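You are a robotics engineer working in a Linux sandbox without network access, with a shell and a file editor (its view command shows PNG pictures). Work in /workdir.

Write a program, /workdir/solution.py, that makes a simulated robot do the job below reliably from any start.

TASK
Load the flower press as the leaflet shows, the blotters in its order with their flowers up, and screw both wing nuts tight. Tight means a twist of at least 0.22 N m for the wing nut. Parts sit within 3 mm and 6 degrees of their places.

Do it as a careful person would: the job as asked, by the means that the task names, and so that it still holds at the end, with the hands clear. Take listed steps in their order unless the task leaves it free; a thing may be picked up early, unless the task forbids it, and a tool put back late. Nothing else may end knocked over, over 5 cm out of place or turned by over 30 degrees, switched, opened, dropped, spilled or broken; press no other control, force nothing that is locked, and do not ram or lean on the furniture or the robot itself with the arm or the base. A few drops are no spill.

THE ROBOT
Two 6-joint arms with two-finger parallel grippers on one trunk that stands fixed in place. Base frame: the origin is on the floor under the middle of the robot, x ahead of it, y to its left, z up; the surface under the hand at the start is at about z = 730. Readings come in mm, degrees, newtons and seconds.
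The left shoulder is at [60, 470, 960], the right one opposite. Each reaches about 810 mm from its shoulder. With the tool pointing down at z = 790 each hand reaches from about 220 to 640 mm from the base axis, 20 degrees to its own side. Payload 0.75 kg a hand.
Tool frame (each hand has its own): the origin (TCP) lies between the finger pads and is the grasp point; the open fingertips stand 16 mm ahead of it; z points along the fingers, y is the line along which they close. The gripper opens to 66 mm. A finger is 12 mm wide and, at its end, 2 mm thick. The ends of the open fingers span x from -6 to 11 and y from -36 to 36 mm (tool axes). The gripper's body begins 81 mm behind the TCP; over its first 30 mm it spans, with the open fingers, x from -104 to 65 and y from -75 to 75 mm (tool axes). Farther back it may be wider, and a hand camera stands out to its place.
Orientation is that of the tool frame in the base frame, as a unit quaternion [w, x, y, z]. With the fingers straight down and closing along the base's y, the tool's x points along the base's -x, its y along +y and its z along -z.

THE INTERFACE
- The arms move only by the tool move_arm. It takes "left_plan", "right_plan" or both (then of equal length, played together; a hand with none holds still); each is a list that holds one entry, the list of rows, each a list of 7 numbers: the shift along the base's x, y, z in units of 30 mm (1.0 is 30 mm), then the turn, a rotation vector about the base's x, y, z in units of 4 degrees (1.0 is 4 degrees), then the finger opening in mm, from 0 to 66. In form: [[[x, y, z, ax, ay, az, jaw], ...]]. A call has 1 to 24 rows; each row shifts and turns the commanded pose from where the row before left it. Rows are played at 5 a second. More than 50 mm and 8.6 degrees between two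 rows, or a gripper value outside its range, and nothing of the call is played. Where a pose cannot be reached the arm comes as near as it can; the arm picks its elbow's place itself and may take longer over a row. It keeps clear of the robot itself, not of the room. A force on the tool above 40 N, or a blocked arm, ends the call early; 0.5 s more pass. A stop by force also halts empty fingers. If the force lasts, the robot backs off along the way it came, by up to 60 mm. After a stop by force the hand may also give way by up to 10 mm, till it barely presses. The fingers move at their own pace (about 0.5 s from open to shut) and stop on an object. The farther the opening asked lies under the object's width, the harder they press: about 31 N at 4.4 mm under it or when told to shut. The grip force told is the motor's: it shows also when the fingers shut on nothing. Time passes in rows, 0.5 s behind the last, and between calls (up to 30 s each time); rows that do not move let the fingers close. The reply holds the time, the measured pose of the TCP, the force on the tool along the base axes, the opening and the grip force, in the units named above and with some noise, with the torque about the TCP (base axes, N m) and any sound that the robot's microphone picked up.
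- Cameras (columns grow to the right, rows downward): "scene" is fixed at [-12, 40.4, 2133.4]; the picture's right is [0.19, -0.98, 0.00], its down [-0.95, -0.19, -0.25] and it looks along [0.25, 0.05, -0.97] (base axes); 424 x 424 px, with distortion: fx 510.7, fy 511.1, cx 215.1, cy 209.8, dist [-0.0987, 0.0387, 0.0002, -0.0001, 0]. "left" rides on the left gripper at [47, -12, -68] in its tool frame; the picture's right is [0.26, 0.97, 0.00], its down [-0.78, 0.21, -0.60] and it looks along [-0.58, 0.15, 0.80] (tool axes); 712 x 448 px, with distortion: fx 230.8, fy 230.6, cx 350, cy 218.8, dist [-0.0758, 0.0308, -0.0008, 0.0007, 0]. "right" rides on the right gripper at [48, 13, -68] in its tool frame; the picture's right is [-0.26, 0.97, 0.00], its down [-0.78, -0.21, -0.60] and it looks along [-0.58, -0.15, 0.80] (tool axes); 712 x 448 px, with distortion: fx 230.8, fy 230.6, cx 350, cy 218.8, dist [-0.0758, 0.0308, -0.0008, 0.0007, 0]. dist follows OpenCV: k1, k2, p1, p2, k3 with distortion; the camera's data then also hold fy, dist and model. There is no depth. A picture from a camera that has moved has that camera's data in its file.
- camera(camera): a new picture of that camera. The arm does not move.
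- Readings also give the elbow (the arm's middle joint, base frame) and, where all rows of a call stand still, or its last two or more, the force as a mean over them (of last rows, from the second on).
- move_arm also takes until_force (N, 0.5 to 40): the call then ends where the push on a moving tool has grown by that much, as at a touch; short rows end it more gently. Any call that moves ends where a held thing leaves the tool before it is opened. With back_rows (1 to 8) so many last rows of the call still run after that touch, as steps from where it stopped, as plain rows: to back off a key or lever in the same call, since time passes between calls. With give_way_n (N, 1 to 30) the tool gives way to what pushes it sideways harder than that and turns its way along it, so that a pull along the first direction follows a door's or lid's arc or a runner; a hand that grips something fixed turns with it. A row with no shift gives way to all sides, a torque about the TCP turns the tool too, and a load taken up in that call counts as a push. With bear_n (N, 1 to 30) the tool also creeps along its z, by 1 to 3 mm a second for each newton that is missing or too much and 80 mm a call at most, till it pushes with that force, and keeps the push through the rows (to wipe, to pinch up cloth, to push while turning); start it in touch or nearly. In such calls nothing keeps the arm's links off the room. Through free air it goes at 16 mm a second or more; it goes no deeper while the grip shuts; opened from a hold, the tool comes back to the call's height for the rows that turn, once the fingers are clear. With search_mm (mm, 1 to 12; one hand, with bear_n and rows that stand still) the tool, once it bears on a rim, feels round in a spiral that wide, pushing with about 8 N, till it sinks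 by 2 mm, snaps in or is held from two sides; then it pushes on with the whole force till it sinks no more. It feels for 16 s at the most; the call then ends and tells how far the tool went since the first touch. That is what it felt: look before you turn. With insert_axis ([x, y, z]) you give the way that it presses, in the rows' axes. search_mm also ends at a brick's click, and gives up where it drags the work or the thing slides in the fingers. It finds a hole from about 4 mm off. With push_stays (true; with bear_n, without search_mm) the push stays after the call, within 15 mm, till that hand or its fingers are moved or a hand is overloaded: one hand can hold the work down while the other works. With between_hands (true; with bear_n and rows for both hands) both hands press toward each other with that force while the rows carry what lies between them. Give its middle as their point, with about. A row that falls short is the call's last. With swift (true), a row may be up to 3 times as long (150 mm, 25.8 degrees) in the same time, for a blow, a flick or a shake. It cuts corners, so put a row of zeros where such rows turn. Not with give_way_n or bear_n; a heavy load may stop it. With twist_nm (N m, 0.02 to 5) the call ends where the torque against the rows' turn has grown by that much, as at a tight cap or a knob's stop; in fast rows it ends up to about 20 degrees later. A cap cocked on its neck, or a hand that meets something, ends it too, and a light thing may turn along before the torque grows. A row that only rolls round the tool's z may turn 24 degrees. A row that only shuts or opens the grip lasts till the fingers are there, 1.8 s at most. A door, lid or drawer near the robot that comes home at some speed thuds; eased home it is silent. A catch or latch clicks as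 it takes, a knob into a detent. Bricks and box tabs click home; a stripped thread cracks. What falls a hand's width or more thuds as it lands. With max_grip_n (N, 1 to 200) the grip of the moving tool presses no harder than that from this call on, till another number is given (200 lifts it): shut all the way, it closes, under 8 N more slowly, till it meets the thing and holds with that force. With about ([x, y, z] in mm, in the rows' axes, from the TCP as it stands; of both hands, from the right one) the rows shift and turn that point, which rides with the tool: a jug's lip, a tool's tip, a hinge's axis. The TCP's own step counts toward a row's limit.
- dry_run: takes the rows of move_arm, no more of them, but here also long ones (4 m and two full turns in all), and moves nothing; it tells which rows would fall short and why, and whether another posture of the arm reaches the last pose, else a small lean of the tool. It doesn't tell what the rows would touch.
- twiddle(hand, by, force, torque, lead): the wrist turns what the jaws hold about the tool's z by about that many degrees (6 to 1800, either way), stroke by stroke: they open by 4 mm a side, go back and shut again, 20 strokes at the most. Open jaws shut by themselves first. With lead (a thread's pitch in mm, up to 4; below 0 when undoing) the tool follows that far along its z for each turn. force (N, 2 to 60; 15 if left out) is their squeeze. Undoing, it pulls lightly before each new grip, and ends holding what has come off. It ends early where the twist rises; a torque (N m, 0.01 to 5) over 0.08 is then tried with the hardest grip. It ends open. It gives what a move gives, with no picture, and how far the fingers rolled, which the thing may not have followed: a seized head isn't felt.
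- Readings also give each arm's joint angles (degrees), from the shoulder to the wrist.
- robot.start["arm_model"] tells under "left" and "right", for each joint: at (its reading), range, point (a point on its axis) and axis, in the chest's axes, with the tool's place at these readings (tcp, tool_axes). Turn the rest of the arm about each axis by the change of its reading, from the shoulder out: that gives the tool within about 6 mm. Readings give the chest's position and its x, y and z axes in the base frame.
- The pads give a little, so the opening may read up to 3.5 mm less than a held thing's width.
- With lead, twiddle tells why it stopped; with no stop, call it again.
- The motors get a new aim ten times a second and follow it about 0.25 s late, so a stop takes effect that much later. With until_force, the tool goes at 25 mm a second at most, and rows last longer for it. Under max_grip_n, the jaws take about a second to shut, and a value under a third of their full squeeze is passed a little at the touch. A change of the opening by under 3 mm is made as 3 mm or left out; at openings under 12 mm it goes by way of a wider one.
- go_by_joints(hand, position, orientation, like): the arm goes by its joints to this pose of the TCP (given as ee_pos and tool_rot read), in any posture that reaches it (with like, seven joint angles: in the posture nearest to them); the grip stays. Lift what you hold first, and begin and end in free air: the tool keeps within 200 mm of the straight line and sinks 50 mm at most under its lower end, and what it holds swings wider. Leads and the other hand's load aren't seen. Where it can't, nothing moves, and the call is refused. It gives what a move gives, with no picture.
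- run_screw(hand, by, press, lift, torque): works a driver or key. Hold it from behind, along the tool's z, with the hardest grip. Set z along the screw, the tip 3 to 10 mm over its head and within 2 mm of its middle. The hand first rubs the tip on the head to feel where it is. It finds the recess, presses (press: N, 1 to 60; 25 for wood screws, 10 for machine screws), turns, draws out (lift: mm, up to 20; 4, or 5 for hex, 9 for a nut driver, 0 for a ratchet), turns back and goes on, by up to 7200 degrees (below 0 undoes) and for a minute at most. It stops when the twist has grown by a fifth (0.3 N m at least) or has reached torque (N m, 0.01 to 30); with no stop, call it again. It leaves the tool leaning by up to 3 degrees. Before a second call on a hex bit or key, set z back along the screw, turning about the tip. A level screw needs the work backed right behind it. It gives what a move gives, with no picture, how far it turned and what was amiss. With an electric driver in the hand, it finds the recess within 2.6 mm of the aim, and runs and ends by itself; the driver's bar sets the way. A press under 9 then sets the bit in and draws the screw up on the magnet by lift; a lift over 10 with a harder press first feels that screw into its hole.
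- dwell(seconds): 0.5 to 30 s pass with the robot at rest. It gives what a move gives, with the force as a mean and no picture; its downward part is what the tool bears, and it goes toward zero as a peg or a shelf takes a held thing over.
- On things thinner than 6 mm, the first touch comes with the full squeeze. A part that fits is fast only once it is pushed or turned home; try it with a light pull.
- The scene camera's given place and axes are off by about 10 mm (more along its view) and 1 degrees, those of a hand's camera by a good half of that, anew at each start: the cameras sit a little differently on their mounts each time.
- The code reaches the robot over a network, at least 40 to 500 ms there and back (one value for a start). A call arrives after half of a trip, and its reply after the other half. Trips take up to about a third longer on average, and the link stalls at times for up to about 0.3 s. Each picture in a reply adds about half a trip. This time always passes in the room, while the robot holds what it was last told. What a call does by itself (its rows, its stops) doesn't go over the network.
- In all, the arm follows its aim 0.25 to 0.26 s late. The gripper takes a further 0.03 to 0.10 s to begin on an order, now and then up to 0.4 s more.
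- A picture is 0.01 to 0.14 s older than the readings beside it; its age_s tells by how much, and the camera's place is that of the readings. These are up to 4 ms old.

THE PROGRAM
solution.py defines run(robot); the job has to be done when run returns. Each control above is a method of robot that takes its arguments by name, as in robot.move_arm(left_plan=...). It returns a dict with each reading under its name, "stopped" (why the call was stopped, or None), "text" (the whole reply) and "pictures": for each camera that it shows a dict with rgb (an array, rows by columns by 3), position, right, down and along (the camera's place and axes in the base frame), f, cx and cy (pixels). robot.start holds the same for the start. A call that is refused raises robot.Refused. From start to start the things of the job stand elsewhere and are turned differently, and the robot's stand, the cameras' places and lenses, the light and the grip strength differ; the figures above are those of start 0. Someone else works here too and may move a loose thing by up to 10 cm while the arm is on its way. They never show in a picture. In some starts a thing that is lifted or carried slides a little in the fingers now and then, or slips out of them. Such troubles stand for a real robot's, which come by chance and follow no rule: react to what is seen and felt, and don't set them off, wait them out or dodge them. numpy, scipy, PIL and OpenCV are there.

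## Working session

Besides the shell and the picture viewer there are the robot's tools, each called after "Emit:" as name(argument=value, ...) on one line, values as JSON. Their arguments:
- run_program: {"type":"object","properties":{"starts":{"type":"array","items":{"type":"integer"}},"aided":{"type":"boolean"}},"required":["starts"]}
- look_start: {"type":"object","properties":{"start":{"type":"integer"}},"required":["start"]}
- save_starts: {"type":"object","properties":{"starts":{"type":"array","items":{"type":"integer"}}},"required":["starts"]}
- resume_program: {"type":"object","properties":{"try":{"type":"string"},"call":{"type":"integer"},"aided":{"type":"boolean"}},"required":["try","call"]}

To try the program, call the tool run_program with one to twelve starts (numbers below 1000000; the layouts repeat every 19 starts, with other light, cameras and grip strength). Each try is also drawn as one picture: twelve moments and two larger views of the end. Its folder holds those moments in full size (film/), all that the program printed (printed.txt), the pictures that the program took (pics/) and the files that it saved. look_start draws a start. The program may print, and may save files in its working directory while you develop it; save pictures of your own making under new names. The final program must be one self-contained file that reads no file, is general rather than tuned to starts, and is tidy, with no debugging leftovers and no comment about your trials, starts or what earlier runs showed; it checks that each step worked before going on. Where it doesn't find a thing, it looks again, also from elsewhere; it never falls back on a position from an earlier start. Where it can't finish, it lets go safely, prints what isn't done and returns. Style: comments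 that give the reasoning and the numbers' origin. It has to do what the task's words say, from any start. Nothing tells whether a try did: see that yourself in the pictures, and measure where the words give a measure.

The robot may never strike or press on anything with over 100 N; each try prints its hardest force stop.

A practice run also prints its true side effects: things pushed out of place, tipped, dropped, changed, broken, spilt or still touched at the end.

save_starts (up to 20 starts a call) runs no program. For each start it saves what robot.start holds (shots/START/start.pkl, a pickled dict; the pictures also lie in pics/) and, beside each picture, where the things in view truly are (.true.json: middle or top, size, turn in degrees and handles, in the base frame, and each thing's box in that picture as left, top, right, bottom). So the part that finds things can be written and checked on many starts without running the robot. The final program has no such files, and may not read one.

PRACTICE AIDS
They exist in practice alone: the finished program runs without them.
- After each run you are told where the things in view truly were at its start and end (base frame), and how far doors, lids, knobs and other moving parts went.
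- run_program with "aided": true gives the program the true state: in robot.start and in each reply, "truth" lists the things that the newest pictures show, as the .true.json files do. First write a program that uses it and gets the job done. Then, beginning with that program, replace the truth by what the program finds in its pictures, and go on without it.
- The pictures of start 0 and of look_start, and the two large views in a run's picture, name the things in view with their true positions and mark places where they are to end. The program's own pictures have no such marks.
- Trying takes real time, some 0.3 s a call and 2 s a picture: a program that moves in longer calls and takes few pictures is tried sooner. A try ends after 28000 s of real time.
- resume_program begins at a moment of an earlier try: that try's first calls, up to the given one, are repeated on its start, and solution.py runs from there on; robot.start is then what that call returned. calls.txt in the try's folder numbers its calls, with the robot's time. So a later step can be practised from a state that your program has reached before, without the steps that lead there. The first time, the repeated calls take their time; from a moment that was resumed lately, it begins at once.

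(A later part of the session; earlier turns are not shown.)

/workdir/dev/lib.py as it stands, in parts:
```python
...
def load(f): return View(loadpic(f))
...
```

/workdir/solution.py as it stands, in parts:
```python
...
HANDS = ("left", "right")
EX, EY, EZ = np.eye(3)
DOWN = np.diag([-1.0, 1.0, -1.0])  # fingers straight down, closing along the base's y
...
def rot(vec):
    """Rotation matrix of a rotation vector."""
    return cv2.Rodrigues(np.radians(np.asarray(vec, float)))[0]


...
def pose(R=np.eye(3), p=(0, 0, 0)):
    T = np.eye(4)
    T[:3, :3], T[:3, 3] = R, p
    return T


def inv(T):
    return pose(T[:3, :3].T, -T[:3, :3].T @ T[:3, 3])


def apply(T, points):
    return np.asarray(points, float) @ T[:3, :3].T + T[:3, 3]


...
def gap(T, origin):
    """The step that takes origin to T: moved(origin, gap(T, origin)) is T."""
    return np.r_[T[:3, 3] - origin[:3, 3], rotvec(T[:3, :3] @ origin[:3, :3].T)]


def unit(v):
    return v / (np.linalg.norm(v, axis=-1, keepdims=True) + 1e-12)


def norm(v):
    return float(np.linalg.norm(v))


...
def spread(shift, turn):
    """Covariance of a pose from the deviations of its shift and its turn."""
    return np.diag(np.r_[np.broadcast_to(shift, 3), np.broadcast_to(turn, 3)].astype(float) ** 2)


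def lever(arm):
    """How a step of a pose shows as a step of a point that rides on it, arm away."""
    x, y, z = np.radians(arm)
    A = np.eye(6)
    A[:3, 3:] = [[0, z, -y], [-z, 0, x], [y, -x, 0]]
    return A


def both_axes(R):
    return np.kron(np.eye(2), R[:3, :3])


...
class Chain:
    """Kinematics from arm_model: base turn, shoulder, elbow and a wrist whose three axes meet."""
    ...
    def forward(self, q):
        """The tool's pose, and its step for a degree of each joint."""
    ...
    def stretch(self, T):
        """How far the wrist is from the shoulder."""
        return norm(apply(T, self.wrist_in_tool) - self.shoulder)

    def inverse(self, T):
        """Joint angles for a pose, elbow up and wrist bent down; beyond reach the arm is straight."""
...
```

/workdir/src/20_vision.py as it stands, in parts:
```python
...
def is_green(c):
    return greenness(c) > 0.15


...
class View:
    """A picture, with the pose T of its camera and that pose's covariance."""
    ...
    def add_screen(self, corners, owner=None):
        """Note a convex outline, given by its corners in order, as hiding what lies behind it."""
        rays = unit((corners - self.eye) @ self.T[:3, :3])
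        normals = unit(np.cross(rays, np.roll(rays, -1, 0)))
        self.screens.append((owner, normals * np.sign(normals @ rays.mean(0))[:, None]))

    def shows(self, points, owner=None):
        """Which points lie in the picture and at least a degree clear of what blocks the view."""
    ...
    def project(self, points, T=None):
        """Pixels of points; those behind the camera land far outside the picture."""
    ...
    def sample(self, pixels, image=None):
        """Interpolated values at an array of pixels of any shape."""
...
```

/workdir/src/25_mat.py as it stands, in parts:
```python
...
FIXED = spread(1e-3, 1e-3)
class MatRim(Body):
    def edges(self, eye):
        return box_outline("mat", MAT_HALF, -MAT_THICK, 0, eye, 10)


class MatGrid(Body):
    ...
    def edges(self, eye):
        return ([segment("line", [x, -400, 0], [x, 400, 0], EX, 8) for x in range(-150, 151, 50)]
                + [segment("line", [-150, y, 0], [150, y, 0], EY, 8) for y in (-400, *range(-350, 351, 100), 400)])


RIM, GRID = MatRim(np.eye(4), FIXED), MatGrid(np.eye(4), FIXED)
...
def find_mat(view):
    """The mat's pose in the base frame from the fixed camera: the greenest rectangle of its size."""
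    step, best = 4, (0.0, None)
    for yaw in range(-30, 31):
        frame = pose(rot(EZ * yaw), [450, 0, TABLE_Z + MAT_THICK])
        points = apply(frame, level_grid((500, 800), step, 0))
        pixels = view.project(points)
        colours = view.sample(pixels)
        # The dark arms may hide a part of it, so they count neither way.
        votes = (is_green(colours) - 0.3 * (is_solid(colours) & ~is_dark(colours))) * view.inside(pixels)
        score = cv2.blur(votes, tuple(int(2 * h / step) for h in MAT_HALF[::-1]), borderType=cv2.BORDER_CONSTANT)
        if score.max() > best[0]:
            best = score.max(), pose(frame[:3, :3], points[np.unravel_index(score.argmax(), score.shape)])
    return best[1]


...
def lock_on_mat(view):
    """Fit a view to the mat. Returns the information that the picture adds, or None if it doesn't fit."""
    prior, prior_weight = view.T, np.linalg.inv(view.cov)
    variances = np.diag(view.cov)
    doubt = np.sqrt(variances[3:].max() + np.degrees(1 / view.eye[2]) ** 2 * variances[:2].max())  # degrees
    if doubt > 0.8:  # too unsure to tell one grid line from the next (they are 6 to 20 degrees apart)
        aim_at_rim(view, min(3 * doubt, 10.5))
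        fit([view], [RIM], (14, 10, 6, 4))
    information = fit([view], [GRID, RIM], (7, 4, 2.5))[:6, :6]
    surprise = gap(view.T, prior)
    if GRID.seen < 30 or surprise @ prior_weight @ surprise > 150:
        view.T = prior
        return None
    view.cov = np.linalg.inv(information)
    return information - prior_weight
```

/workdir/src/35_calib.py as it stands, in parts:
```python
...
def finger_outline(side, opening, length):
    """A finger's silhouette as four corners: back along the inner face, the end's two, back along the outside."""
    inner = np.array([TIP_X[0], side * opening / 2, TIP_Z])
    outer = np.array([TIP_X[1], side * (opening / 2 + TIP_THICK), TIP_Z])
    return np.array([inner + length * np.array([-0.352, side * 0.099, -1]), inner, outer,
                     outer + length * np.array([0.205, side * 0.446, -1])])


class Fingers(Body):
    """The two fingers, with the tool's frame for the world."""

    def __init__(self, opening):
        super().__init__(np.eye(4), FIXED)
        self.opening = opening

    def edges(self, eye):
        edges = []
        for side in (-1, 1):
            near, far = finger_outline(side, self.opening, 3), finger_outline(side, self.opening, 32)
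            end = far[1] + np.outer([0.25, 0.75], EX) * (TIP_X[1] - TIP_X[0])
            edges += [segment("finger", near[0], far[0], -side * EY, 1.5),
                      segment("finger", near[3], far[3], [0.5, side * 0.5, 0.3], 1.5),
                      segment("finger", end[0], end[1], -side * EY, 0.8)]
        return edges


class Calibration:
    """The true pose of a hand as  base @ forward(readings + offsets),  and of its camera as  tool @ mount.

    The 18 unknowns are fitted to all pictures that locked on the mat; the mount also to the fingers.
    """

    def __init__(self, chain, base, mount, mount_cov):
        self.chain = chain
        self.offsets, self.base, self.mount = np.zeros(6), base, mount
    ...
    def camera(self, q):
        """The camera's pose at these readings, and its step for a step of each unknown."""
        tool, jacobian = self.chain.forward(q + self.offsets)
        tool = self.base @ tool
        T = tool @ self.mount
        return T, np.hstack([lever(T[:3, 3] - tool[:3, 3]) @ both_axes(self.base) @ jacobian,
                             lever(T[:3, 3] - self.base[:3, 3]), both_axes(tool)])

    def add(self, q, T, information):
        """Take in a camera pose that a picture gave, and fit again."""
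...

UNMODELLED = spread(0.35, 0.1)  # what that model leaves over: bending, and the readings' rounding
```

View /workdir/tmp/a.png

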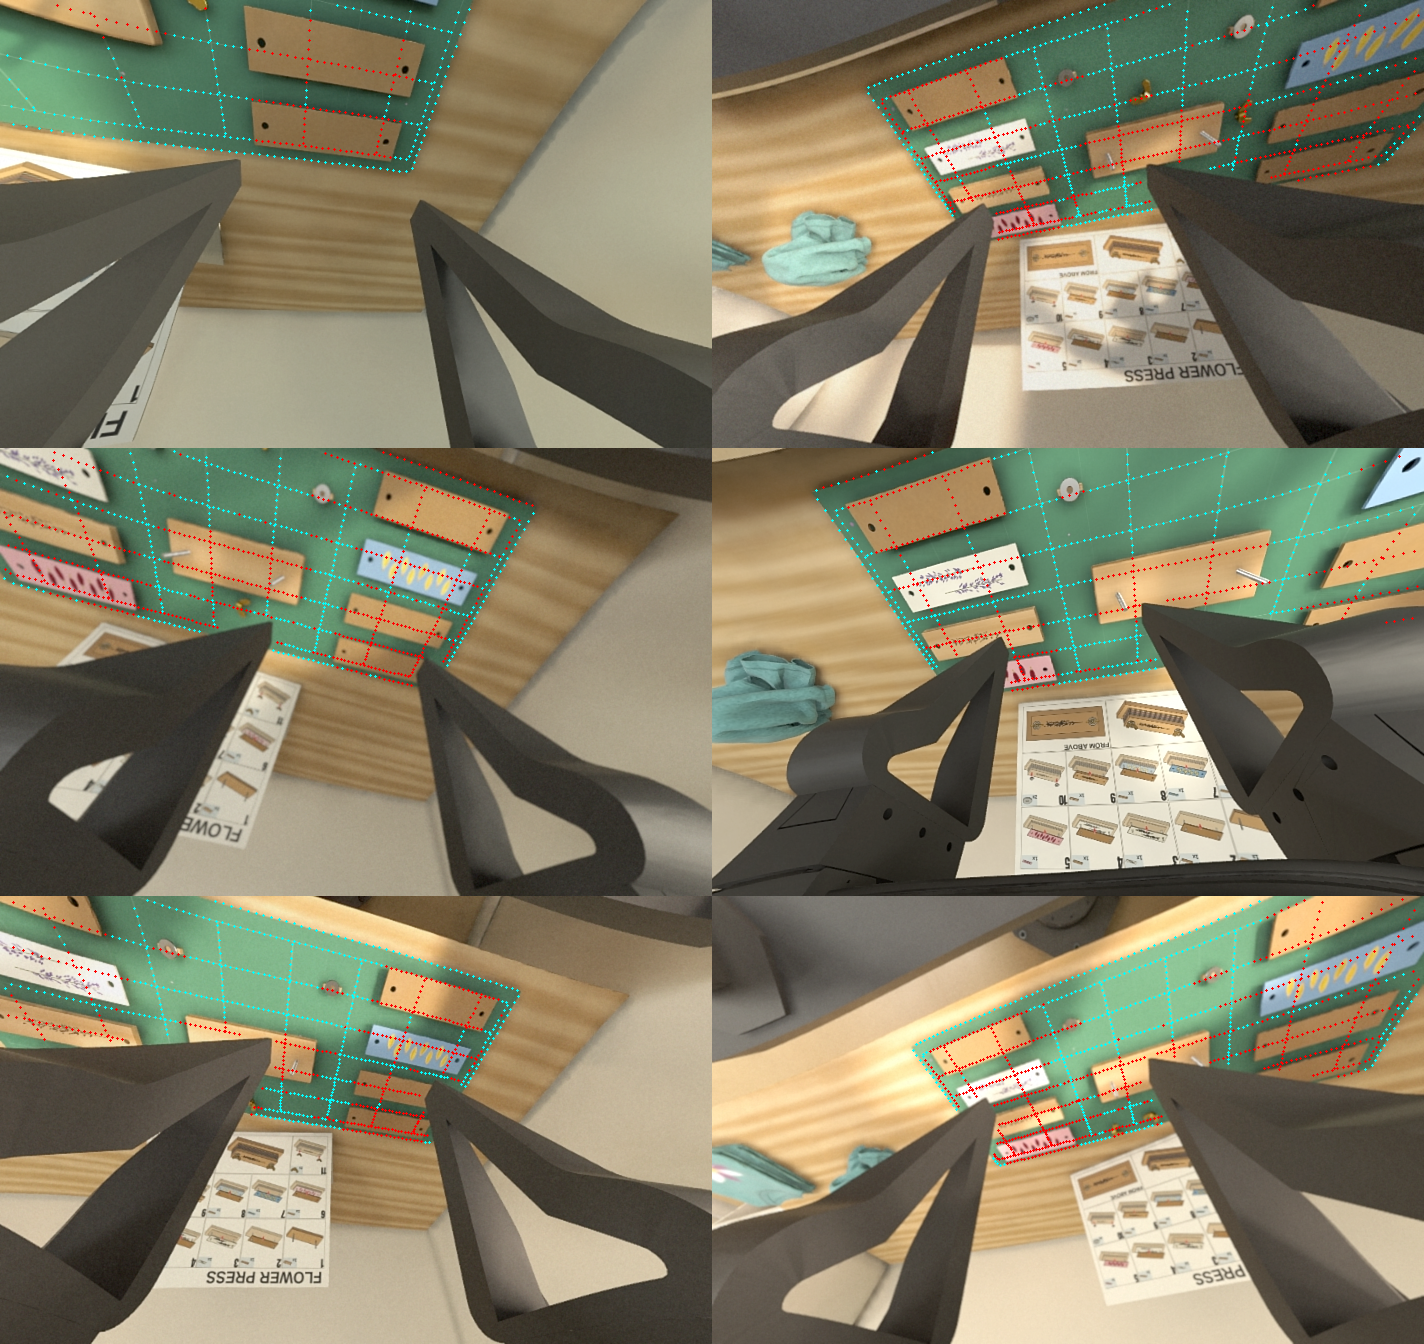

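```bash
cd /workdir && python3 - <<'EOF'
s=open('src/25_mat.py').read()
s=s.replace("step, best = 4, (0.0, None)\n    for yaw in range(-30, 31):","step, best = 5, (0.0, None)\n    for yaw in range(-30, 31, 2):")
s=s.replace('''    if GRID.seen < 30 or surprise @ prior_weight @ surprise > 150:''','''    samples = np.vstack([edge[1] for edge in GRID.edges(view.eye)])
    samples = samples[view.shows(samples)]
    bare = is_green(view.sample(view.project(samples))).sum()  # a false lock finds a fifth of these
    if GRID.seen < max(15, 0.4 * bare) or surprise @ prior_weight @ surprise > 150:''')
open('src/25_mat.py','w').write(s)
s=open('src/35_calib.py').read()
s=s.replace('''    """The two fingers, with the tool's frame for the world."""

    def __init__(self, opening):
        super().__init__(np.eye(4), FIXED)
        self.opening = opening
''','''    """The two fingers; their frame is the tool's."""

    def __init__(self, opening, cov):
        super().__init__(np.eye(4), cov)
        self.opening = opening
''')
s=s.replace('''class Calibration:''','''MOUNT_DOUBT = spread(6, 0.6)  # how differently a hand camera sits on its mount


def measure_mount(pictures, opening, nominal):
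    """The camera's pose in the tool's frame, and its covariance, from where the fingers show."""
    views = [View(picture) for picture in pictures]
    for view in views:
        view.T, view.cov = nominal, FIXED
    to_tool, to_camera = lever(-nominal[:3, 3]), lever(nominal[:3, 3])
    fingers = Fingers(opening, to_tool @ MOUNT_DOUBT @ to_tool.T)
    cov = len(views) * np.linalg.inv(fit(views, [fingers], (30, 20, 14, 10, 6, 4, 3))[-6:, -6:])
    cov = cov + spread(0.3, 0.3)  # the outline above is no more exact than that
    return inv(fingers.T) @ nominal, to_camera @ cov @ to_camera.T


class Calibration:''')
s=s.replace('''UNMODELLED = spread(0.35, 0.1)  # what that model leaves over: bending, and the readings' rounding


''','')
s=s.replace('''MOUNT_DOUBT = spread(6, 0.6)  # how differently a hand camera sits on its mount
''','''MOUNT_DOUBT = spread(6, 0.6)  # how differently a hand camera sits on its mount
UNMODELLED = spread(0.35, 0.1)  # what a calibration leaves over: bending, and the readings' rounding
''')
open('src/35_calib.py','w').write(s)
EOF
cat > src/40_arm.py <<'EOF'
# ---------------------------------------------------------------- moving an arm

OPEN = 66.0
MAX_STRETCH = 588.0  # of 606 mm from shoulder to wrist; a straighter elbow is too soft and too jumpy
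SUBSETS = [np.array([(n >> k) & 1 for k in range(6)], bool) for n in range(1, 64)]


class Trouble(Exception):
    """A step didn't go as planned."""


class Arm:
    """One arm, moved in the mat's frame.

    Friction holds each joint until its aim is some play away, so a joint that reverses gets that
    play added to its aim, and what is still missing is then made up from the readings.
    """

    def __init__(self, robot, hand, base):
        start = robot.start
        self.robot, self.hand = robot, hand
        self.side = 1 if hand == "left" else -1
        self.chain = Chain(start, hand)
        self.nominal_mount = inv(self.chain.tool) @ View(start["pictures"][hand]).T
        self.calibration = Calibration(self.chain, base, self.nominal_mount, MOUNT_DOUBT)
        self.base = base  # the calibration's, corrected to agree with the newest picture
        self.command = pose(DOWN, start[f"{hand}_ee_pos"])
        self.aim = self.chain.inverse(self.command)
        self.heading = np.zeros(6)  # the way each joint was last pulled
        self.jaw, self.squeeze = OPEN, None
        self.held = None
        self.read(start)

    # ---- where it is

    def read(self, reply):
        """Joint angles come in tenths of a degree; the tool's position tells them more finely."""
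        q = np.array(reply[f"{self.hand}_joint angles"], float)[self.chain.used]
        T, jacobian = self.chain.forward(q)
        J = jacobian[:3]
        self.q = q + J.T @ np.linalg.solve(J @ J.T + 4 * np.eye(3), reply[f"{self.hand}_ee_pos"] - T[:3, 3])
        self.opening = float(reply[f"{self.hand}_opening"])
        self.reply = reply

    def tool_at(self, q):
        return self.base @ self.chain.forward(q + self.calibration.offsets)[0]

    @property
    def tool(self):
        return self.tool_at(self.q)

    @property
    def shoulder(self):
        return apply(self.base, self.chain.shoulder)

    def joints_for(self, T):
        return self.chain.inverse(inv(self.base) @ T) - self.calibration.offsets

    def reaches(self, T, stretch=MAX_STRETCH):
        """Whether a pose lies well within the arm's range, with the wrist bent clear of its singularity."""
        q = self.joints_for(T)
        low, high = self.chain.limits.T
        return bool(self.chain.stretch(inv(self.base) @ T) < stretch and q[4] > 15
                    and (q > low + 6).all() and (q < high - 6).all())

    def play(self, q):
        """Degrees that friction holds each joint short, rounded down; the shoulder's grows with its load."""
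        wrist = apply(self.chain.forward(q)[0], self.chain.wrist_in_tool) - self.chain.shoulder
        return np.array([0.14, 0.0017 * norm(wrist[:2]), 0.38, 0.18, 0.22, 0.22])

    # ---- moving

    def rows_through(self, path, jaws):
        """Rows that take the joints along a path from where they are; the aim is advanced to its end."""
        lag = self.aim - self.q - self.heading * self.play(self.q)
        rows, last = [], self.q
        for q, jaw in zip(path, jaws):
            self.heading = np.clip(self.heading + (q - last) / 0.01, -1, 1)
            self.aim, last = q + lag + self.heading * self.play(q), q
            target = self.chain.forward(self.aim)[0]
            step, self.command = gap(target, self.command), target
            pieces = int(max(norm(step[:3]) / 48, norm(step[3:]) / 8.4)) + 1  # a row may go 50 mm and 8.6 degrees
            rows += [[*(step[:3] / 30 / pieces), *(step[3:] / 4 / pieces), jaw]] * pieces
        return rows

    def send(self, rows, **options):
        """Play rows. Returns why they ended early, or None."""
        for k in range(0, len(rows), 24):
            plan = [[float(value) for value in row] for row in rows[k:k + 24]]
            reply = self.robot.move_arm(**{f"{self.hand}_plan": [plan]}, **options)
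            self.read(reply)
            self.jaw = plan[-1][6]
            why = reply["stopped"] or ("out of reach" if "out of reach" in reply["text"] else None)
            if why:  # the robot then starts afresh from where the arm is
                self.aim, self.heading = self.q, np.zeros(6)
                self.command = self.chain.forward(self.q)[0]
                return why
        return None

    def path_to(self, goal, speed):
        """Joint angles for each row of a straight move that eases in and out; speed is in mm a row."""
        here, end = self.tool, self.joints_for(goal)
        shift, turn = goal[:3, 3] - here[:3, 3], end - self.q
        orientations = [self.tool_at(self.q + s * turn) for s in np.linspace(0, 1, 5)]
        angle = sum(norm(gap(a, b)[3:]) for a, b in zip(orientations, orientations[1:]))
        count = int(1.5 * max(norm(shift) / speed, angle / 8)) + 2
        s = np.arange(1, count + 1) / count
        # Turning as the joints would keeps the wrist's roll within its range.
        return [self.joints_for(pose(self.tool_at(self.q + k * turn)[:3, :3], here[:3, 3] + k * shift))
                for k in s * s * (3 - 2 * s)]

    def move(self, *goals, speed=40, jaw=None, **options):
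        """Move straight to each pose in turn; it ends within some millimetres of the last."""
        rows = []
        for goal in goals:
            path = self.path_to(goal, speed)
            rows += self.rows_through(path, [self.jaw if jaw is None else jaw] * len(path))
            self.q = path[-1]
        why = self.send(rows, **options)
        if why:
            raise Trouble(f"the {self.hand} arm was stopped: {why}")

    def settle(self, goal, tolerance, at=None, tries=6):
        """Correct from the readings till the tool is within a tolerance (mm and degrees, six values).

        The tolerance holds at the point at, which rides with the tool. A joint that breaks loose
        lands a little off, so each correction uses only the joints that are worth it.
        """
        for attempt in range(tries + 1):
            tool = self.tool
            scale = lever(np.zeros(3) if at is None else at - goal[:3, 3]) / np.array(tolerance)[:, None]
            error = scale @ gap(goal, tool)
            if norm(error) < 1 or attempt == tries:
                return norm(error)
            jacobian = scale @ both_axes(self.base) @ self.chain.forward(self.q + self.calibration.offsets)[1]
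            options = []
            for used in SUBSETS:
                turn, J = np.zeros(6), jacobian[:, used]
                turn[used] = np.linalg.solve(J.T @ J + 0.02 * np.eye(used.sum()), J.T @ error)
                scatter = (0.04 + 0.15 * self.play(self.q) * (turn * self.heading < 0)) * used
                options.append((norm(error - jacobian @ turn) ** 2 + norm(jacobian * scatter) ** 2, turn))
            turn = min(options, key=lambda option: option[0])[1]
            steps = (0.5, 0.85, 1) if norm(jacobian @ turn) > 6 else (0.7, 1)
            why = self.send(self.rows_through([self.q + k * turn for k in steps], [self.jaw] * 3))
            if why:
                raise Trouble(f"the {self.hand} arm was stopped: {why}")

    def grip(self, jaw, squeeze=None):
        """Open or shut the fingers, pressing with no more than squeeze newtons."""
        options = {} if squeeze in (None, self.squeeze) else {"max_grip_n": squeeze}
        self.squeeze = squeeze or self.squeeze
        self.send([[0, 0, 0, 0, 0, 0, jaw]], **options)

    # ---- looking

    def snapshot(self):
        return self.robot.camera(camera=self.hand)["pictures"][self.hand]

    def look(self, picture=None):
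        """A picture, located on the mat if its grid shows; that also corrects the arm's idea of itself."""
        view, calibration = View(picture or self.snapshot()), self.calibration
        q = self.chain.inverse(view.T @ inv(self.nominal_mount))
        view.T, jacobian = calibration.camera(q)
        view.cov = jacobian @ calibration.cov @ jacobian.T + UNMODELLED
        tool = view.T @ inv(calibration.mount)
        for side in (-1, 1):
            view.add_screen(apply(tool, finger_outline(side, self.opening, 80)))
        if self.held:
            self.held.T = tool @ self.held.in_hand
            view.add_screen(self.held.corners(), self.held)
        information = lock_on_mat(view)
        view.locked = information is not None
        if view.locked:
            calibration.add(q, view.T, information)
        self.base = view.T @ inv(self.chain.forward(q + calibration.offsets)[0] @ calibration.mount)
        if picture is None:
            self.q = q
        return view

    def calibrate(self, pictures):
        """Start the calibration from pictures of the mat taken with open, empty fingers."""
        mount = measure_mount(pictures, self.opening, self.nominal_mount)
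        self.calibration = Calibration(self.chain, self.calibration.base, *mount)
        views = [self.look(picture) for picture in pictures]
        views = [view if view.locked else self.look(picture) for view, picture in zip(views, pictures)]
        self.base = self.calibration.base
        return [view for view in views if view.locked]

    def viewpoint(self, target, distance, yaw=0.0):
        """A pose with the target in the clear upper part of the picture, as upright as the reach allows."""
        away = unit((target - self.shoulder) * [1, 1, 0])
        sight = rot(EY * -12) @ EZ  # in the tool's frame; the fingertips hide what lies beyond 30 degrees
        for lean in range(0, 61, 3):
            R = rot(np.cross(away, EZ) * lean) @ rot(EZ * yaw) @ DOWN
            T = pose(R, target - R @ (self.calibration.mount[:3, 3] + distance * sight))
            if self.reaches(T, MAX_STRETCH - 15):
                return T
        return None


EOF
cat > dev/harness.py <<'EOF'


# ======== dev harness (not part of the final program)
import pickle as _pk, time as _tm, traceback as _tb, io as _io
np.set_printoptions(suppress=True,linewidth=200,precision=2)
class Proxy:
    def __init__(s,robot,n=0):
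        s.r=robot;s.start=robot.start;s.Refused=robot.Refused;s.log=[];s.n=n;s.truth=robot.start.get('truth');s.t=0
    def __getattr__(s,name):
        if name.startswith('__'): raise AttributeError(name)
        f=getattr(s.r,name)
        def call(**k):
            r=f(**k);s.n+=1
            if isinstance(r,dict):
                s.t=r.get('time',s.t)
                if r.get('truth'): s.truth=r['truth']
                s.log.append((name,k,{a:({c:{x:y for x,y in p.items() if x!='rgb'} for c,p in b.items()} if a=='pictures' else b) for a,b in r.items()}))
                extra=[l for l in r.get('text','').split('\n') if l and not l.startswith(('left_','right_','time:','chest'))]
                if extra and name!='camera' and name!='dry_run': print('  [%d %s] %s'%(s.n,name,' | '.join(extra)[:400]))
            else: s.log.append((name,k,r))
            return r
        return call
    def save(s):
        _pk.dump(dict(start={k:v for k,v in s.start.items()},log=s.log),open('log.pkl','wb'))
class _P(_pk.Pickler):
    def persistent_id(s,o):
        if isinstance(o,Proxy): return 'robot'
        if isinstance(o,type) and globals().get(o.__name__) is o: return 'cls:'+o.__name__
        for n in ('RIM','GRID'):
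            if o is globals()[n]: return 'cls:'+n
def dump_state(o,fn):
    with open(fn,'wb') as f: _P(f).dump(o)
def load_state(fn,robot):
    class U(_pk.Unpickler):
        def persistent_load(s,p): return robot if p=='robot' else globals()[p[4:]]
    return U(open(fn,'rb')).load()
EOF
cat > dev/exp3.py <<'EOF'
def run(robot):
    robot=Proxy(robot);rng=np.random.default_rng(0);out={}
    try:
        base=inv(find_mat(View(robot.start['pictures']['scene'])))
        arms=[Arm(robot,h,base) for h in HANDS]
        for arm in arms[::-1]:
            s=arm.side;pics=[]
            for tgt,d,yaw in (((-60,230*s,0),330,0),((90,250*s,0),300,0),((0,280*s,0),260,-90*s)):
                T=arm.viewpoint(np.array(tgt,float),d,yaw)
                arm.move(T);pics.append(arm.snapshot())
            V=arm.calibrate(pics+[robot.start['pictures'][arm.hand]])
            c=arm.calibration;print(arm.hand,len(V),'off',c.offsets,'base',gap(c.base,c.first[0]),'mount',gap(c.mount,c.first[1]))
        for arm in arms:
            s=arm.side
            for tgt,d,yaw in (((0,90*s,0),200,-90*s),((-100,90*s,0),200,0),((100,90*s,0),200,-45*s),((-41,280*s,0),170,-90*s),((124,280*s,0),170,-90*s),((-124,280*s,0),170,-90*s),((0,0,0),230,-90*s),((0,200*s,0),220,45*s)):
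                T=arm.viewpoint(np.array(tgt,float),d,yaw)
                if T is None: print('no viewpoint');continue
                arm.move(T);e0=gap(arm.tool,T);n=robot.n
                r=arm.settle(T,(.4,.4,1.5,.5,.5,.15));n=robot.n-n
                b=arm.tool;v=arm.look();c=arm.calibration
                print(arm.hand[0],'first',e0[:3],'settle',n,'%.1f'%r,'look',v.locked,GRID.seen,gap(arm.tool,b),'loc',gap(v.T,c.camera(arm.q)[0]))
            print(arm.hand,'off',c.offsets,'base',gap(c.base,c.first[0]),'mount',gap(c.mount,c.first[1]),np.sqrt(np.diag(c.cov))[12:])
            arm.move(arm.viewpoint(np.array((0,300.*s,0)),260,-90*s))
        dump_state(arms,'arms.pkl')
    except Exception: _tb.print_exc(file=__import__('sys').stdout)
    robot.save()
EOF
cat > build.sh <<'EOF'
#!/bin/bash
# build.sh [dev files...] : solution.py = src + (harness + dev files)
cd /workdir
if [ $# -eq 0 ]; then cat src/*.py > solution.py; else cat src/*.py dev/harness.py "$@" > solution.py; fi
python3 -m py_compile solution.py && wc -l solution.py
EOF
chmod +x build.sh; ./build.sh dev/exp3.py
```

```text
832 solution.py
```

Emit:
run_program(starts=[0,6,11,17])

```text
start 0: the program ran to its end; ended at 215 s after 146 calls; force stops 0; side effects: none; picture: runs/006_start0/film.png
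truly, at the start (base frame, mm): corrugated card middle [255.0, 360.0, 751.0], turned -90.0 degrees; white blotter middle [339.0, -200.0, 751.0], turned -90.0 degrees; corrugated card middle [421.0, 360.0, 751.0], turned -90.0 degrees; pink blotter middle [505.0, -200.0, 751.0], turned -90.0 degrees; corrugated card middle [256.0, -200.0, 751.0], turned -90.0 degrees; blue blotter middle [338.0, 360.0, 751.0], turned -90.0 degrees; corrugated card middle [504.0, 360.0, 751.0], turned -90.0 degrees; press top board middle [422.0, -200.0, 755.0], turned -90.0 degrees; washer middle [275.0, 195.0, 748.0], turned -90.0 degrees; washer middle [275.0, -35.0, 748.0], turned -90.0 degrees; wing nut middle [323.0, 68.0, 746.0], turned -44.0 degrees; wing nut middle [389.0, 223.0, 746.0], turned -169.0 degrees; press base middle [400.0, 80.0, 774.0], turned -90.0 degrees; green craft board middle [380.0, 80.0, 739.0], turned -90.0 degrees
truly, at the end (base frame, mm): corrugated card middle [255.0, 360.0, 751.0], turned -90.0 degrees; white blotter middle [339.0, -200.0, 751.0], turned -90.0 degrees; corrugated card middle [421.0, 360.0, 751.0], turned -90.0 degrees; pink blotter middle [505.0, -200.0, 751.0], turned -90.0 degrees; corrugated card middle [256.0, -200.0, 751.0], turned -90.0 degrees; blue blotter middle [338.0, 360.0, 751.0], turned -90.0 degrees; corrugated card middle [504.0, 360.0, 751.0], turned -90.0 degrees; press top board middle [422.0, -200.0, 755.0], turned -90.0 degrees; washer middle [275.0, 195.0, 748.0], turned -90.0 degrees; washer middle [275.0, -35.0, 748.0], turned -90.0 degrees; wing nut middle [323.0, 68.0, 746.0], turned -44.0 degrees; wing nut middle [389.0, 223.0, 746.0], turned -169.0 degrees; press base middle [400.0, 80.0, 774.0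], turned -90.0 degrees; green craft board middle [380.0, 80.0, 739.0], turned -90.0 degrees; flower press leaflet middle [685.0, -19.0, 863.0], turned -96.0 degrees
n about the tool's z of: [210.0, -130.0]
  [121 move_arm] right joints allow a turn about the tool's z of: [210.0, -130.0]
  [122 move_arm] right joints allow a turn about the tool's z of: [210.0, -130.0]
  [123 move_arm] right joints allow a turn about the tool's z of: [210.0, -130.0]
  [124 move_arm] right joints allow a turn about the tool's z of: [210.0, -130.0]
  [125 move_arm] right joints allow a turn about the tool's z of: [210.0, -140.0]
  [126 move_arm] right joints allow a turn about the tool's z of: [210.0, -130.0]
r first [ 1.79 -0.34  4.24] settle 6 2.4 look True 141 [-0.48  1.37  0.2   0.16  0.01 -0.07] loc [-0.13 -0.15 -0.15  0.01  0.02 -0.  ]
  [128 move_arm] right joints allow a turn about the tool's z of: [200.0, -140.0]
  [129 move_arm] right joints allow a turn about the tool's z of: [200.0, -140.0]
  [130 move_arm] right joints allow a turn about the tool's z of: [200.0, -140.0]
  [131 move_arm] right joints allow a turn about the tool's z of: [200.0, -140.0]
  [132 move_arm] right joints allow a turn about the tool's z of: [200.0, -140.0]
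  [133 move_arm] right joints allow a turn about the tool's z of: [200.0, -140.0]
  [134 move_arm] right joints allow a turn about the tool's z of: [200.0, -140.0]
r first [  0.53  -0.77 -11.2 ] settle 6 4.1 look True 209 [ 0.02  0.7   0.73  0.14 -0.14 -0.14] loc [ 0.05  0.04  0.11  0.04 -0.02 -0.  ]
  [136 move_arm] right joints allow a turn about the tool's z of: [80.0, -260.0]
  [137 move_arm] right joints allow a turn about the tool's z of: [80.0, -260.0]
  [138 move_arm] right joints allow a turn about the tool's z of: [80.0, -260.0]
  [139 move_arm] right joints allow a turn about the tool's z of: [80.0, -260.0]
  [140 move_arm] right joints allow a turn about the tool's z of: [80.0, -260.0]
  [141 move_arm] right joints allow a turn about the tool's z of: [80.0, -260.0]
  [142 move_arm] right joints allow a turn about the tool's z of: [80.0, -260.0]
  [143 move_arm] right joints allow a turn about the tool's z of: [80.0, -260.0]
r first [ 0.12 -1.54  1.94] settle 6 4.3 look True 127 [-0.24 -0.19  0.31 -0.02  0.16 -0.04] loc [ 0.33  0.21  0.08  0.02  0.06 -0.06]
right off [ 0.46 -0.02 -0.48 -2.23 -1.29  0.05] base [-11.53  31.79  -3.11  -0.28   0.19   0.2 ] mount [ 0.34  0.58 -0.17  0.1   0.23  0.06] [0.19 0.36 0.34 0.04 0.05 0.34]
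  [145 move_arm] right joints allow a turn about the tool's z of: [220.0, -120.0]
  [146 move_arm] right joints allow a turn about the tool's z of: [230.0, -120.0]

start 6: the program ran to its end; ended at 204 s after 146 calls; force stops 0; side effects: none; picture: runs/006_start6/film.png
truly, at the start (base frame, mm): corrugated card middle [306.0, 310.0, 751.0], turned -90.0 degrees; white blotter middle [389.0, -250.0, 751.0], turned -90.0 degrees; corrugated card middle [472.0, 310.0, 751.0], turned -90.0 degrees; pink blotter middle [554.0, -250.0, 751.0], turned -90.0 degrees; corrugated card middle [306.0, -250.0, 751.0], turned -90.0 degrees; blue blotter middle [389.0, 310.0, 751.0], turned -90.0 degrees; corrugated card middle [555.0, 310.0, 751.0], turned -90.0 degrees; press top board middle [472.0, -250.0, 755.0], turned -90.0 degrees; washer middle [325.0, 145.0, 748.0], turned -90.0 degrees; washer middle [325.0, -85.0, 748.0], turned -90.0 degrees; wing nut middle [251.0, 331.0, 737.0], turned 103.0 degrees; wing nut middle [358.0, 9.0, 746.0], turned 137.0 degrees; press base middle [450.0, 30.0, 774.0], turned -90.0 degrees; green craft board middle [430.0, 30.0, 739.0], turned -90.0 degrees
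truly, at the end (base frame, mm): corrugated card middle [306.0, 310.0, 751.0], turned -90.0 degrees; white blotter middle [389.0, -250.0, 751.0], turned -90.0 degrees; corrugated card middle [472.0, 310.0, 751.0], turned -90.0 degrees; pink blotter middle [554.0, -250.0, 751.0], turned -90.0 degrees; corrugated card middle [306.0, -250.0, 751.0], turned -90.0 degrees; blue blotter middle [389.0, 310.0, 751.0], turned -90.0 degrees; corrugated card middle [555.0, 310.0, 751.0], turned -90.0 degrees; press top board middle [472.0, -250.0, 755.0], turned -90.0 degrees; washer middle [325.0, 145.0, 748.0], turned -90.0 degrees; washer middle [325.0, -85.0, 748.0], turned -90.0 degrees; wing nut middle [251.0, 331.0, 737.0], turned 103.0 degrees; wing nut middle [358.0, 9.0, 746.0], turned 137.0 degrees; press base middle [450.0, 30.0, 774.0], turned -90.0 degrees; green craft board middle [430.0, 30.0, 739.0], turned -90.0 degrees
 a turn about the tool's z of: [220.0, -120.0]
  [121 move_arm] right joints allow a turn about the tool's z of: [220.0, -120.0]
  [122 move_arm] right joints allow a turn about the tool's z of: [220.0, -120.0]
  [123 move_arm] right joints allow a turn about the tool's z of: [220.0, -120.0]
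  [124 move_arm] right joints allow a turn about the tool's z of: [220.0, -120.0]
  [125 move_arm] right joints allow a turn about the tool's z of: [220.0, -120.0]
  [126 move_arm] right joints allow a turn about the tool's z of: [220.0, -120.0]
r first [-2.1  -0.27  7.59] settle 6 1.7 look True 159 [ 0.67 -0.51 -0.07 -0.07 -0.05 -0.04] loc [-0.24  0.23 -0.02 -0.02 -0.01  0.02]
  [128 move_arm] right joints allow a turn about the tool's z of: [210.0, -130.0]
  [129 move_arm] right joints allow a turn about the tool's z of: [210.0, -130.0]
  [130 move_arm] right joints allow a turn about the tool's z of: [210.0, -130.0]
  [131 move_arm] right joints allow a turn about the tool's z of: [210.0, -130.0]
  [132 move_arm] right joints allow a turn about the tool's z of: [210.0, -130.0]
  [133 move_arm] right joints allow a turn about the tool's z of: [210.0, -130.0]
  [134 move_arm] right joints allow a turn about the tool's z of: [210.0, -130.0]
r first [ -2.68   2.06 -11.23] settle 6 6.5 look True 198 [ 1.   -0.94 -0.2   0.02 -0.08  0.  ] loc [-0.07  0.2  -0.14  0.05 -0.04  0.02]
  [136 move_arm] right joints allow a turn about the tool's z of: [90.0, -250.0]
  [137 move_arm] right joints allow a turn about the tool's z of: [90.0, -250.0]
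  [138 move_arm] right joints allow a turn about the tool's z of: [90.0, -260.0]
  [139 move_arm] right joints allow a turn about the tool's z of: [90.0, -250.0]
  [140 move_arm] right joints allow a turn about the tool's z of: [90.0, -250.0]
  [141 move_arm] right joints allow a turn about the tool's z of: [90.0, -250.0]
  [142 move_arm] right joints allow a turn about the tool's z of: [90.0, -250.0]
  [143 move_arm] right joints allow a turn about the tool's z of: [90.0, -250.0]
r first [-0.2   3.55  3.01] settle 6 1.6 look True 119 [ 0.45 -0.12  0.18  0.04  0.01 -0.03] loc [ 0.27 -0.25 -0.06  0.   -0.   -0.04]
right off [-0.36 -0.16 -0.46  0.33  1.97  1.1 ] base [14.89 14.38 -1.53 -0.04  0.42  0.26] mount [-0.66 -0.03 -0.05 -0.1   0.19  0.03] [0.19 0.32 0.34 0.04 0.05 0.32]
  [145 move_arm] right joints allow a turn about the tool's z of: [230.0, -110.0]
  [146 move_arm] right joints allow a turn about the tool's z of: [240.0, -110.0]

start 11: the program ran to its end; ended at 226 s after 146 calls; force stops 0; side effects: none; picture: runs/006_start11/film.png
truly, at the start (base frame, mm): corrugated card middle [355.0, 360.0, 751.0], turned -90.0 degrees; white blotter middle [439.0, -200.0, 751.0], turned -90.0 degrees; corrugated card middle [521.0, 360.0, 751.0], turned -90.0 degrees; pink blotter middle [605.0, -200.0, 751.0], turned -90.0 degrees; corrugated card middle [356.0, -200.0, 751.0], turned -90.0 degrees; blue blotter middle [438.0, 360.0, 751.0], turned -90.0 degrees; corrugated card middle [604.0, 360.0, 751.0], turned -90.0 degrees; press top board middle [522.0, -200.0, 755.0], turned -90.0 degrees; washer middle [375.0, 195.0, 748.0], turned -90.0 degrees; washer middle [375.0, -35.0, 748.0], turned -90.0 degrees; wing nut middle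 [621.0, 50.0, 746.0], turned 21.0 degrees; wing nut middle [584.0, 190.0, 746.0], turned -43.0 degrees; press base middle [500.0, 80.0, 774.0], turned -90.0 degrees; green craft board middle [480.0, 80.0, 739.0], turned -90.0 degrees; flower press leaflet middle [777.0, 111.0, 863.0], turned -94.0 degrees
truly, at the end (base frame, mm): corrugated card middle [355.0, 360.0, 751.0], turned -90.0 degrees; white blotter middle [439.0, -200.0, 751.0], turned -90.0 degrees; corrugated card middle [521.0, 360.0, 751.0], turned -90.0 degrees; pink blotter middle [605.0, -200.0, 751.0], turned -90.0 degrees; corrugated card middle [356.0, -200.0, 751.0], turned -90.0 degrees; blue blotter middle [438.0, 360.0, 751.0], turned -90.0 degrees; corrugated card middle [604.0, 360.0, 751.0], turned -90.0 degrees; press top board middle [522.0, -200.0, 755.0], turned -90.0 degrees; washer middle [375.0, 195.0, 748.0], turned -90.0 degrees; washer middle [375.0, -35.0, 748.0], turned -90.0 degrees; wing nut middle [621.0, 50.0, 746.0], turned 21.0 degrees; wing nut middle [584.0, 190.0, 746.0], turned -43.0 degrees; press base middle [500.0, 80.0, 774.0], turned -90.0 degrees; green craft board middle [480.0, 80.0, 739.0], turned -90.0 degrees; flower press leaflet middle [777.0, 111.0, 863.0], turned -94.0 degrees
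 allow a turn about the tool's z of: [220.0, -130.0]
  [121 move_arm] right joints allow a turn about the tool's z of: [220.0, -130.0]
  [122 move_arm] right joints allow a turn about the tool's z of: [220.0, -130.0]
  [123 move_arm] right joints allow a turn about the tool's z of: [220.0, -130.0]
  [124 move_arm] right joints allow a turn about the tool's z of: [220.0, -130.0]
  [125 move_arm] right joints allow a turn about the tool's z of: [220.0, -130.0]
  [126 move_arm] right joints allow a turn about the tool's z of: [220.0, -130.0]
r first [-2.17 -0.75  3.55] settle 6 4.7 look True 239 [-0.71  0.56  0.88  0.07 -0.03  0.03] loc [-0.27 -0.2  -0.05 -0.03 -0.01  0.01]
  [128 move_arm] right joints allow a turn about the tool's z of: [210.0, -130.0]
  [129 move_arm] right joints allow a turn about the tool's z of: [210.0, -130.0]
  [130 move_arm] right joints allow a turn about the tool's z of: [210.0, -130.0]
  [131 move_arm] right joints allow a turn about the tool's z of: [210.0, -130.0]
  [132 move_arm] right joints allow a turn about the tool's z of: [210.0, -130.0]
  [133 move_arm] right joints allow a turn about the tool's z of: [210.0, -130.0]
  [134 move_arm] right joints allow a turn about the tool's z of: [210.0, -130.0]
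r first [ 1.64 -2.72 -7.42] settle 6 1.9 look True 189 [ 0.04  0.98  0.61  0.11 -0.13 -0.01] loc [ 0.27  0.21 -0.34  0.01 -0.04 -0.04]
  [136 move_arm] right joints allow a turn about the tool's z of: [90.0, -250.0]
  [137 move_arm] right joints allow a turn about the tool's z of: [80.0, -260.0]
  [138 move_arm] right joints allow a turn about the tool's z of: [80.0, -260.0]
  [139 move_arm] right joints allow a turn about the tool's z of: [80.0, -260.0]
  [140 move_arm] right joints allow a turn about the tool's z of: [80.0, -260.0]
  [141 move_arm] right joints allow a turn about the tool's z of: [80.0, -260.0]
  [142 move_arm] right joints allow a turn about the tool's z of: [80.0, -260.0]
  [143 move_arm] right joints allow a turn about the tool's z of: [80.0, -260.0]
r first [0.85 1.05 1.66] settle 6 1.8 look True 151 [-0.14 -0.19  0.79  0.05  0.14 -0.06] loc [ 0.21  0.25  0.26  0.    0.06 -0.06]
right off [-0.07 -0.19  0.35 -3.48 -0.38 -2.55] base [31.72 15.7  -3.77 -0.35 -0.04  1.17] mount [ 0.04  0.42 -0.08  0.1   0.46  0.11] [0.2  0.33 0.33 0.04 0.05 0.33]
  [145 move_arm] right joints allow a turn about the tool's z of: [230.0, -120.0]
  [146 move_arm] right joints allow a turn about the tool's z of: [230.0, -110.0]

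start 17: the program ran to its end; ended at 229 s after 141 calls; force stops 0; side effects: none; picture: runs/006_start17/film.png
truly, at the start (base frame, mm): corrugated card middle [305.0, 410.0, 751.0], turned -90.0 degrees; white blotter middle [389.0, -150.0, 751.0], turned -90.0 degrees; corrugated card middle [471.0, 410.0, 751.0], turned -90.0 degrees; pink blotter middle [555.0, -150.0, 751.0], turned -90.0 degrees; corrugated card middle [306.0, -150.0, 751.0], turned -90.0 degrees; blue blotter middle [388.0, 410.0, 751.0], turned -90.0 degrees; corrugated card middle [554.0, 410.0, 751.0], turned -90.0 degrees; press top board middle [472.0, -150.0, 755.0], turned -90.0 degrees; washer middle [325.0, 245.0, 748.0], turned -90.0 degrees; washer middle [325.0, 15.0, 748.0], turned -90.0 degrees; wing nut middle [488.0, -3.0, 746.0], turned 175.0 degrees; wing nut middle [361.0, 157.0, 746.0], turned 36.0 degrees; press base middle [450.0, 130.0, 774.0], turned -90.0 degrees; green craft board middle [430.0, 130.0, 739.0], turned -90.0 degrees; flower press leaflet middle [742.0, 222.0, 863.0], turned -91.0 degrees
truly, at the end (base frame, mm): corrugated card middle [305.0, 410.0, 751.0], turned -90.0 degrees; white blotter middle [389.0, -150.0, 751.0], turned -90.0 degrees; corrugated card middle [471.0, 410.0, 751.0], turned -90.0 degrees; pink blotter middle [555.0, -150.0, 751.0], turned -90.0 degrees; corrugated card middle [306.0, -150.0, 751.0], turned -90.0 degrees; blue blotter middle [388.0, 410.0, 751.0], turned -90.0 degrees; corrugated card middle [554.0, 410.0, 751.0], turned -90.0 degrees; press top board middle [472.0, -150.0, 755.0], turned -90.0 degrees; washer middle [325.0, 245.0, 748.0], turned -90.0 degrees; washer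 middle [325.0, 15.0, 748.0], turned -90.0 degrees; wing nut middle [488.0, -3.0, 746.0], turned 175.0 degrees; wing nut middle [361.0, 157.0, 746.0], turned 36.0 degrees; press base middle [450.0, 130.0, 774.0], turned -90.0 degrees; green craft board middle [430.0, 130.0, 739.0], turned -90.0 degrees; flower press leaflet middle [742.0, 222.0, 863.0], turned -91.0 degrees
s allow a turn about the tool's z of: [210.0, -130.0]
  [116 move_arm] right joints allow a turn about the tool's z of: [210.0, -130.0]
  [117 move_arm] right joints allow a turn about the tool's z of: [210.0, -130.0]
  [118 move_arm] right joints allow a turn about the tool's z of: [210.0, -130.0]
  [119 move_arm] right joints allow a turn about the tool's z of: [210.0, -130.0]
  [120 move_arm] right joints allow a turn about the tool's z of: [210.0, -130.0]
  [121 move_arm] right joints allow a turn about the tool's z of: [210.0, -130.0]
r first [1.23 0.76 5.62] settle 6 3.1 look True 93 [-0.37 -0.63  0.52  0.14  0.1  -0.04] loc [-0.26  0.01 -0.12 -0.05 -0.03  0.01]
  [123 move_arm] right joints allow a turn about the tool's z of: [200.0, -140.0]
  [124 move_arm] right joints allow a turn about the tool's z of: [200.0, -140.0]
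  [125 move_arm] right joints allow a turn about the tool's z of: [200.0, -140.0]
  [126 move_arm] right joints allow a turn about the tool's z of: [200.0, -140.0]
  [127 move_arm] right joints allow a turn about the tool's z of: [200.0, -140.0]
  [128 move_arm] right joints allow a turn about the tool's z of: [200.0, -140.0]
  [129 move_arm] right joints allow a turn about the tool's z of: [200.0, -140.0]
r first [-2.57  1.78 -6.93] settle 6 3.7 look True 131 [ 0.36 -0.63  0.31  0.22 -0.04  0.01] loc [ 0.02  0.03  0.25 -0.01 -0.06 -0.02]
  [131 move_arm] right joints allow a turn about the tool's z of: [80.0, -260.0]
  [132 move_arm] right joints allow a turn about the tool's z of: [80.0, -270.0]
  [133 move_arm] right joints allow a turn about the tool's z of: [80.0, -260.0]
  [134 move_arm] right joints allow a turn about the tool's z of: [80.0, -270.0]
  [135 move_arm] right joints allow a turn about the tool's z of: [80.0, -260.0]
  [136 move_arm] right joints allow a turn about the tool's z of: [80.0, -260.0]
  [137 move_arm] right joints allow a turn about the tool's z of: [80.0, -270.0]
  [138 move_arm] right joints allow a turn about the tool's z of: [80.0, -260.0]
r first [ 0.48 -1.64  1.2 ] settle 6 5.9 look True 134 [ 0.37 -0.18 -0.29 -0.06  0.11 -0.03] loc [ 0.22 -0.13  0.25  0.    0.01 -0.04]
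right off [-0.04  0.01  0.    0.49 -0.18 -1.25] base [-0.39 -9.27  0.36  0.05  0.03 -0.09] mount [-0.48 -0.17 -0.24 -0.14  0.44 -0.03] [0.2  0.32 0.32 0.04 0.05 0.32]
  [140 move_arm] right joints allow a turn about the tool's z of: [220.0, -120.0]
  [141 move_arm] right joints allow a turn about the tool's z of: [220.0, -120.0]
```

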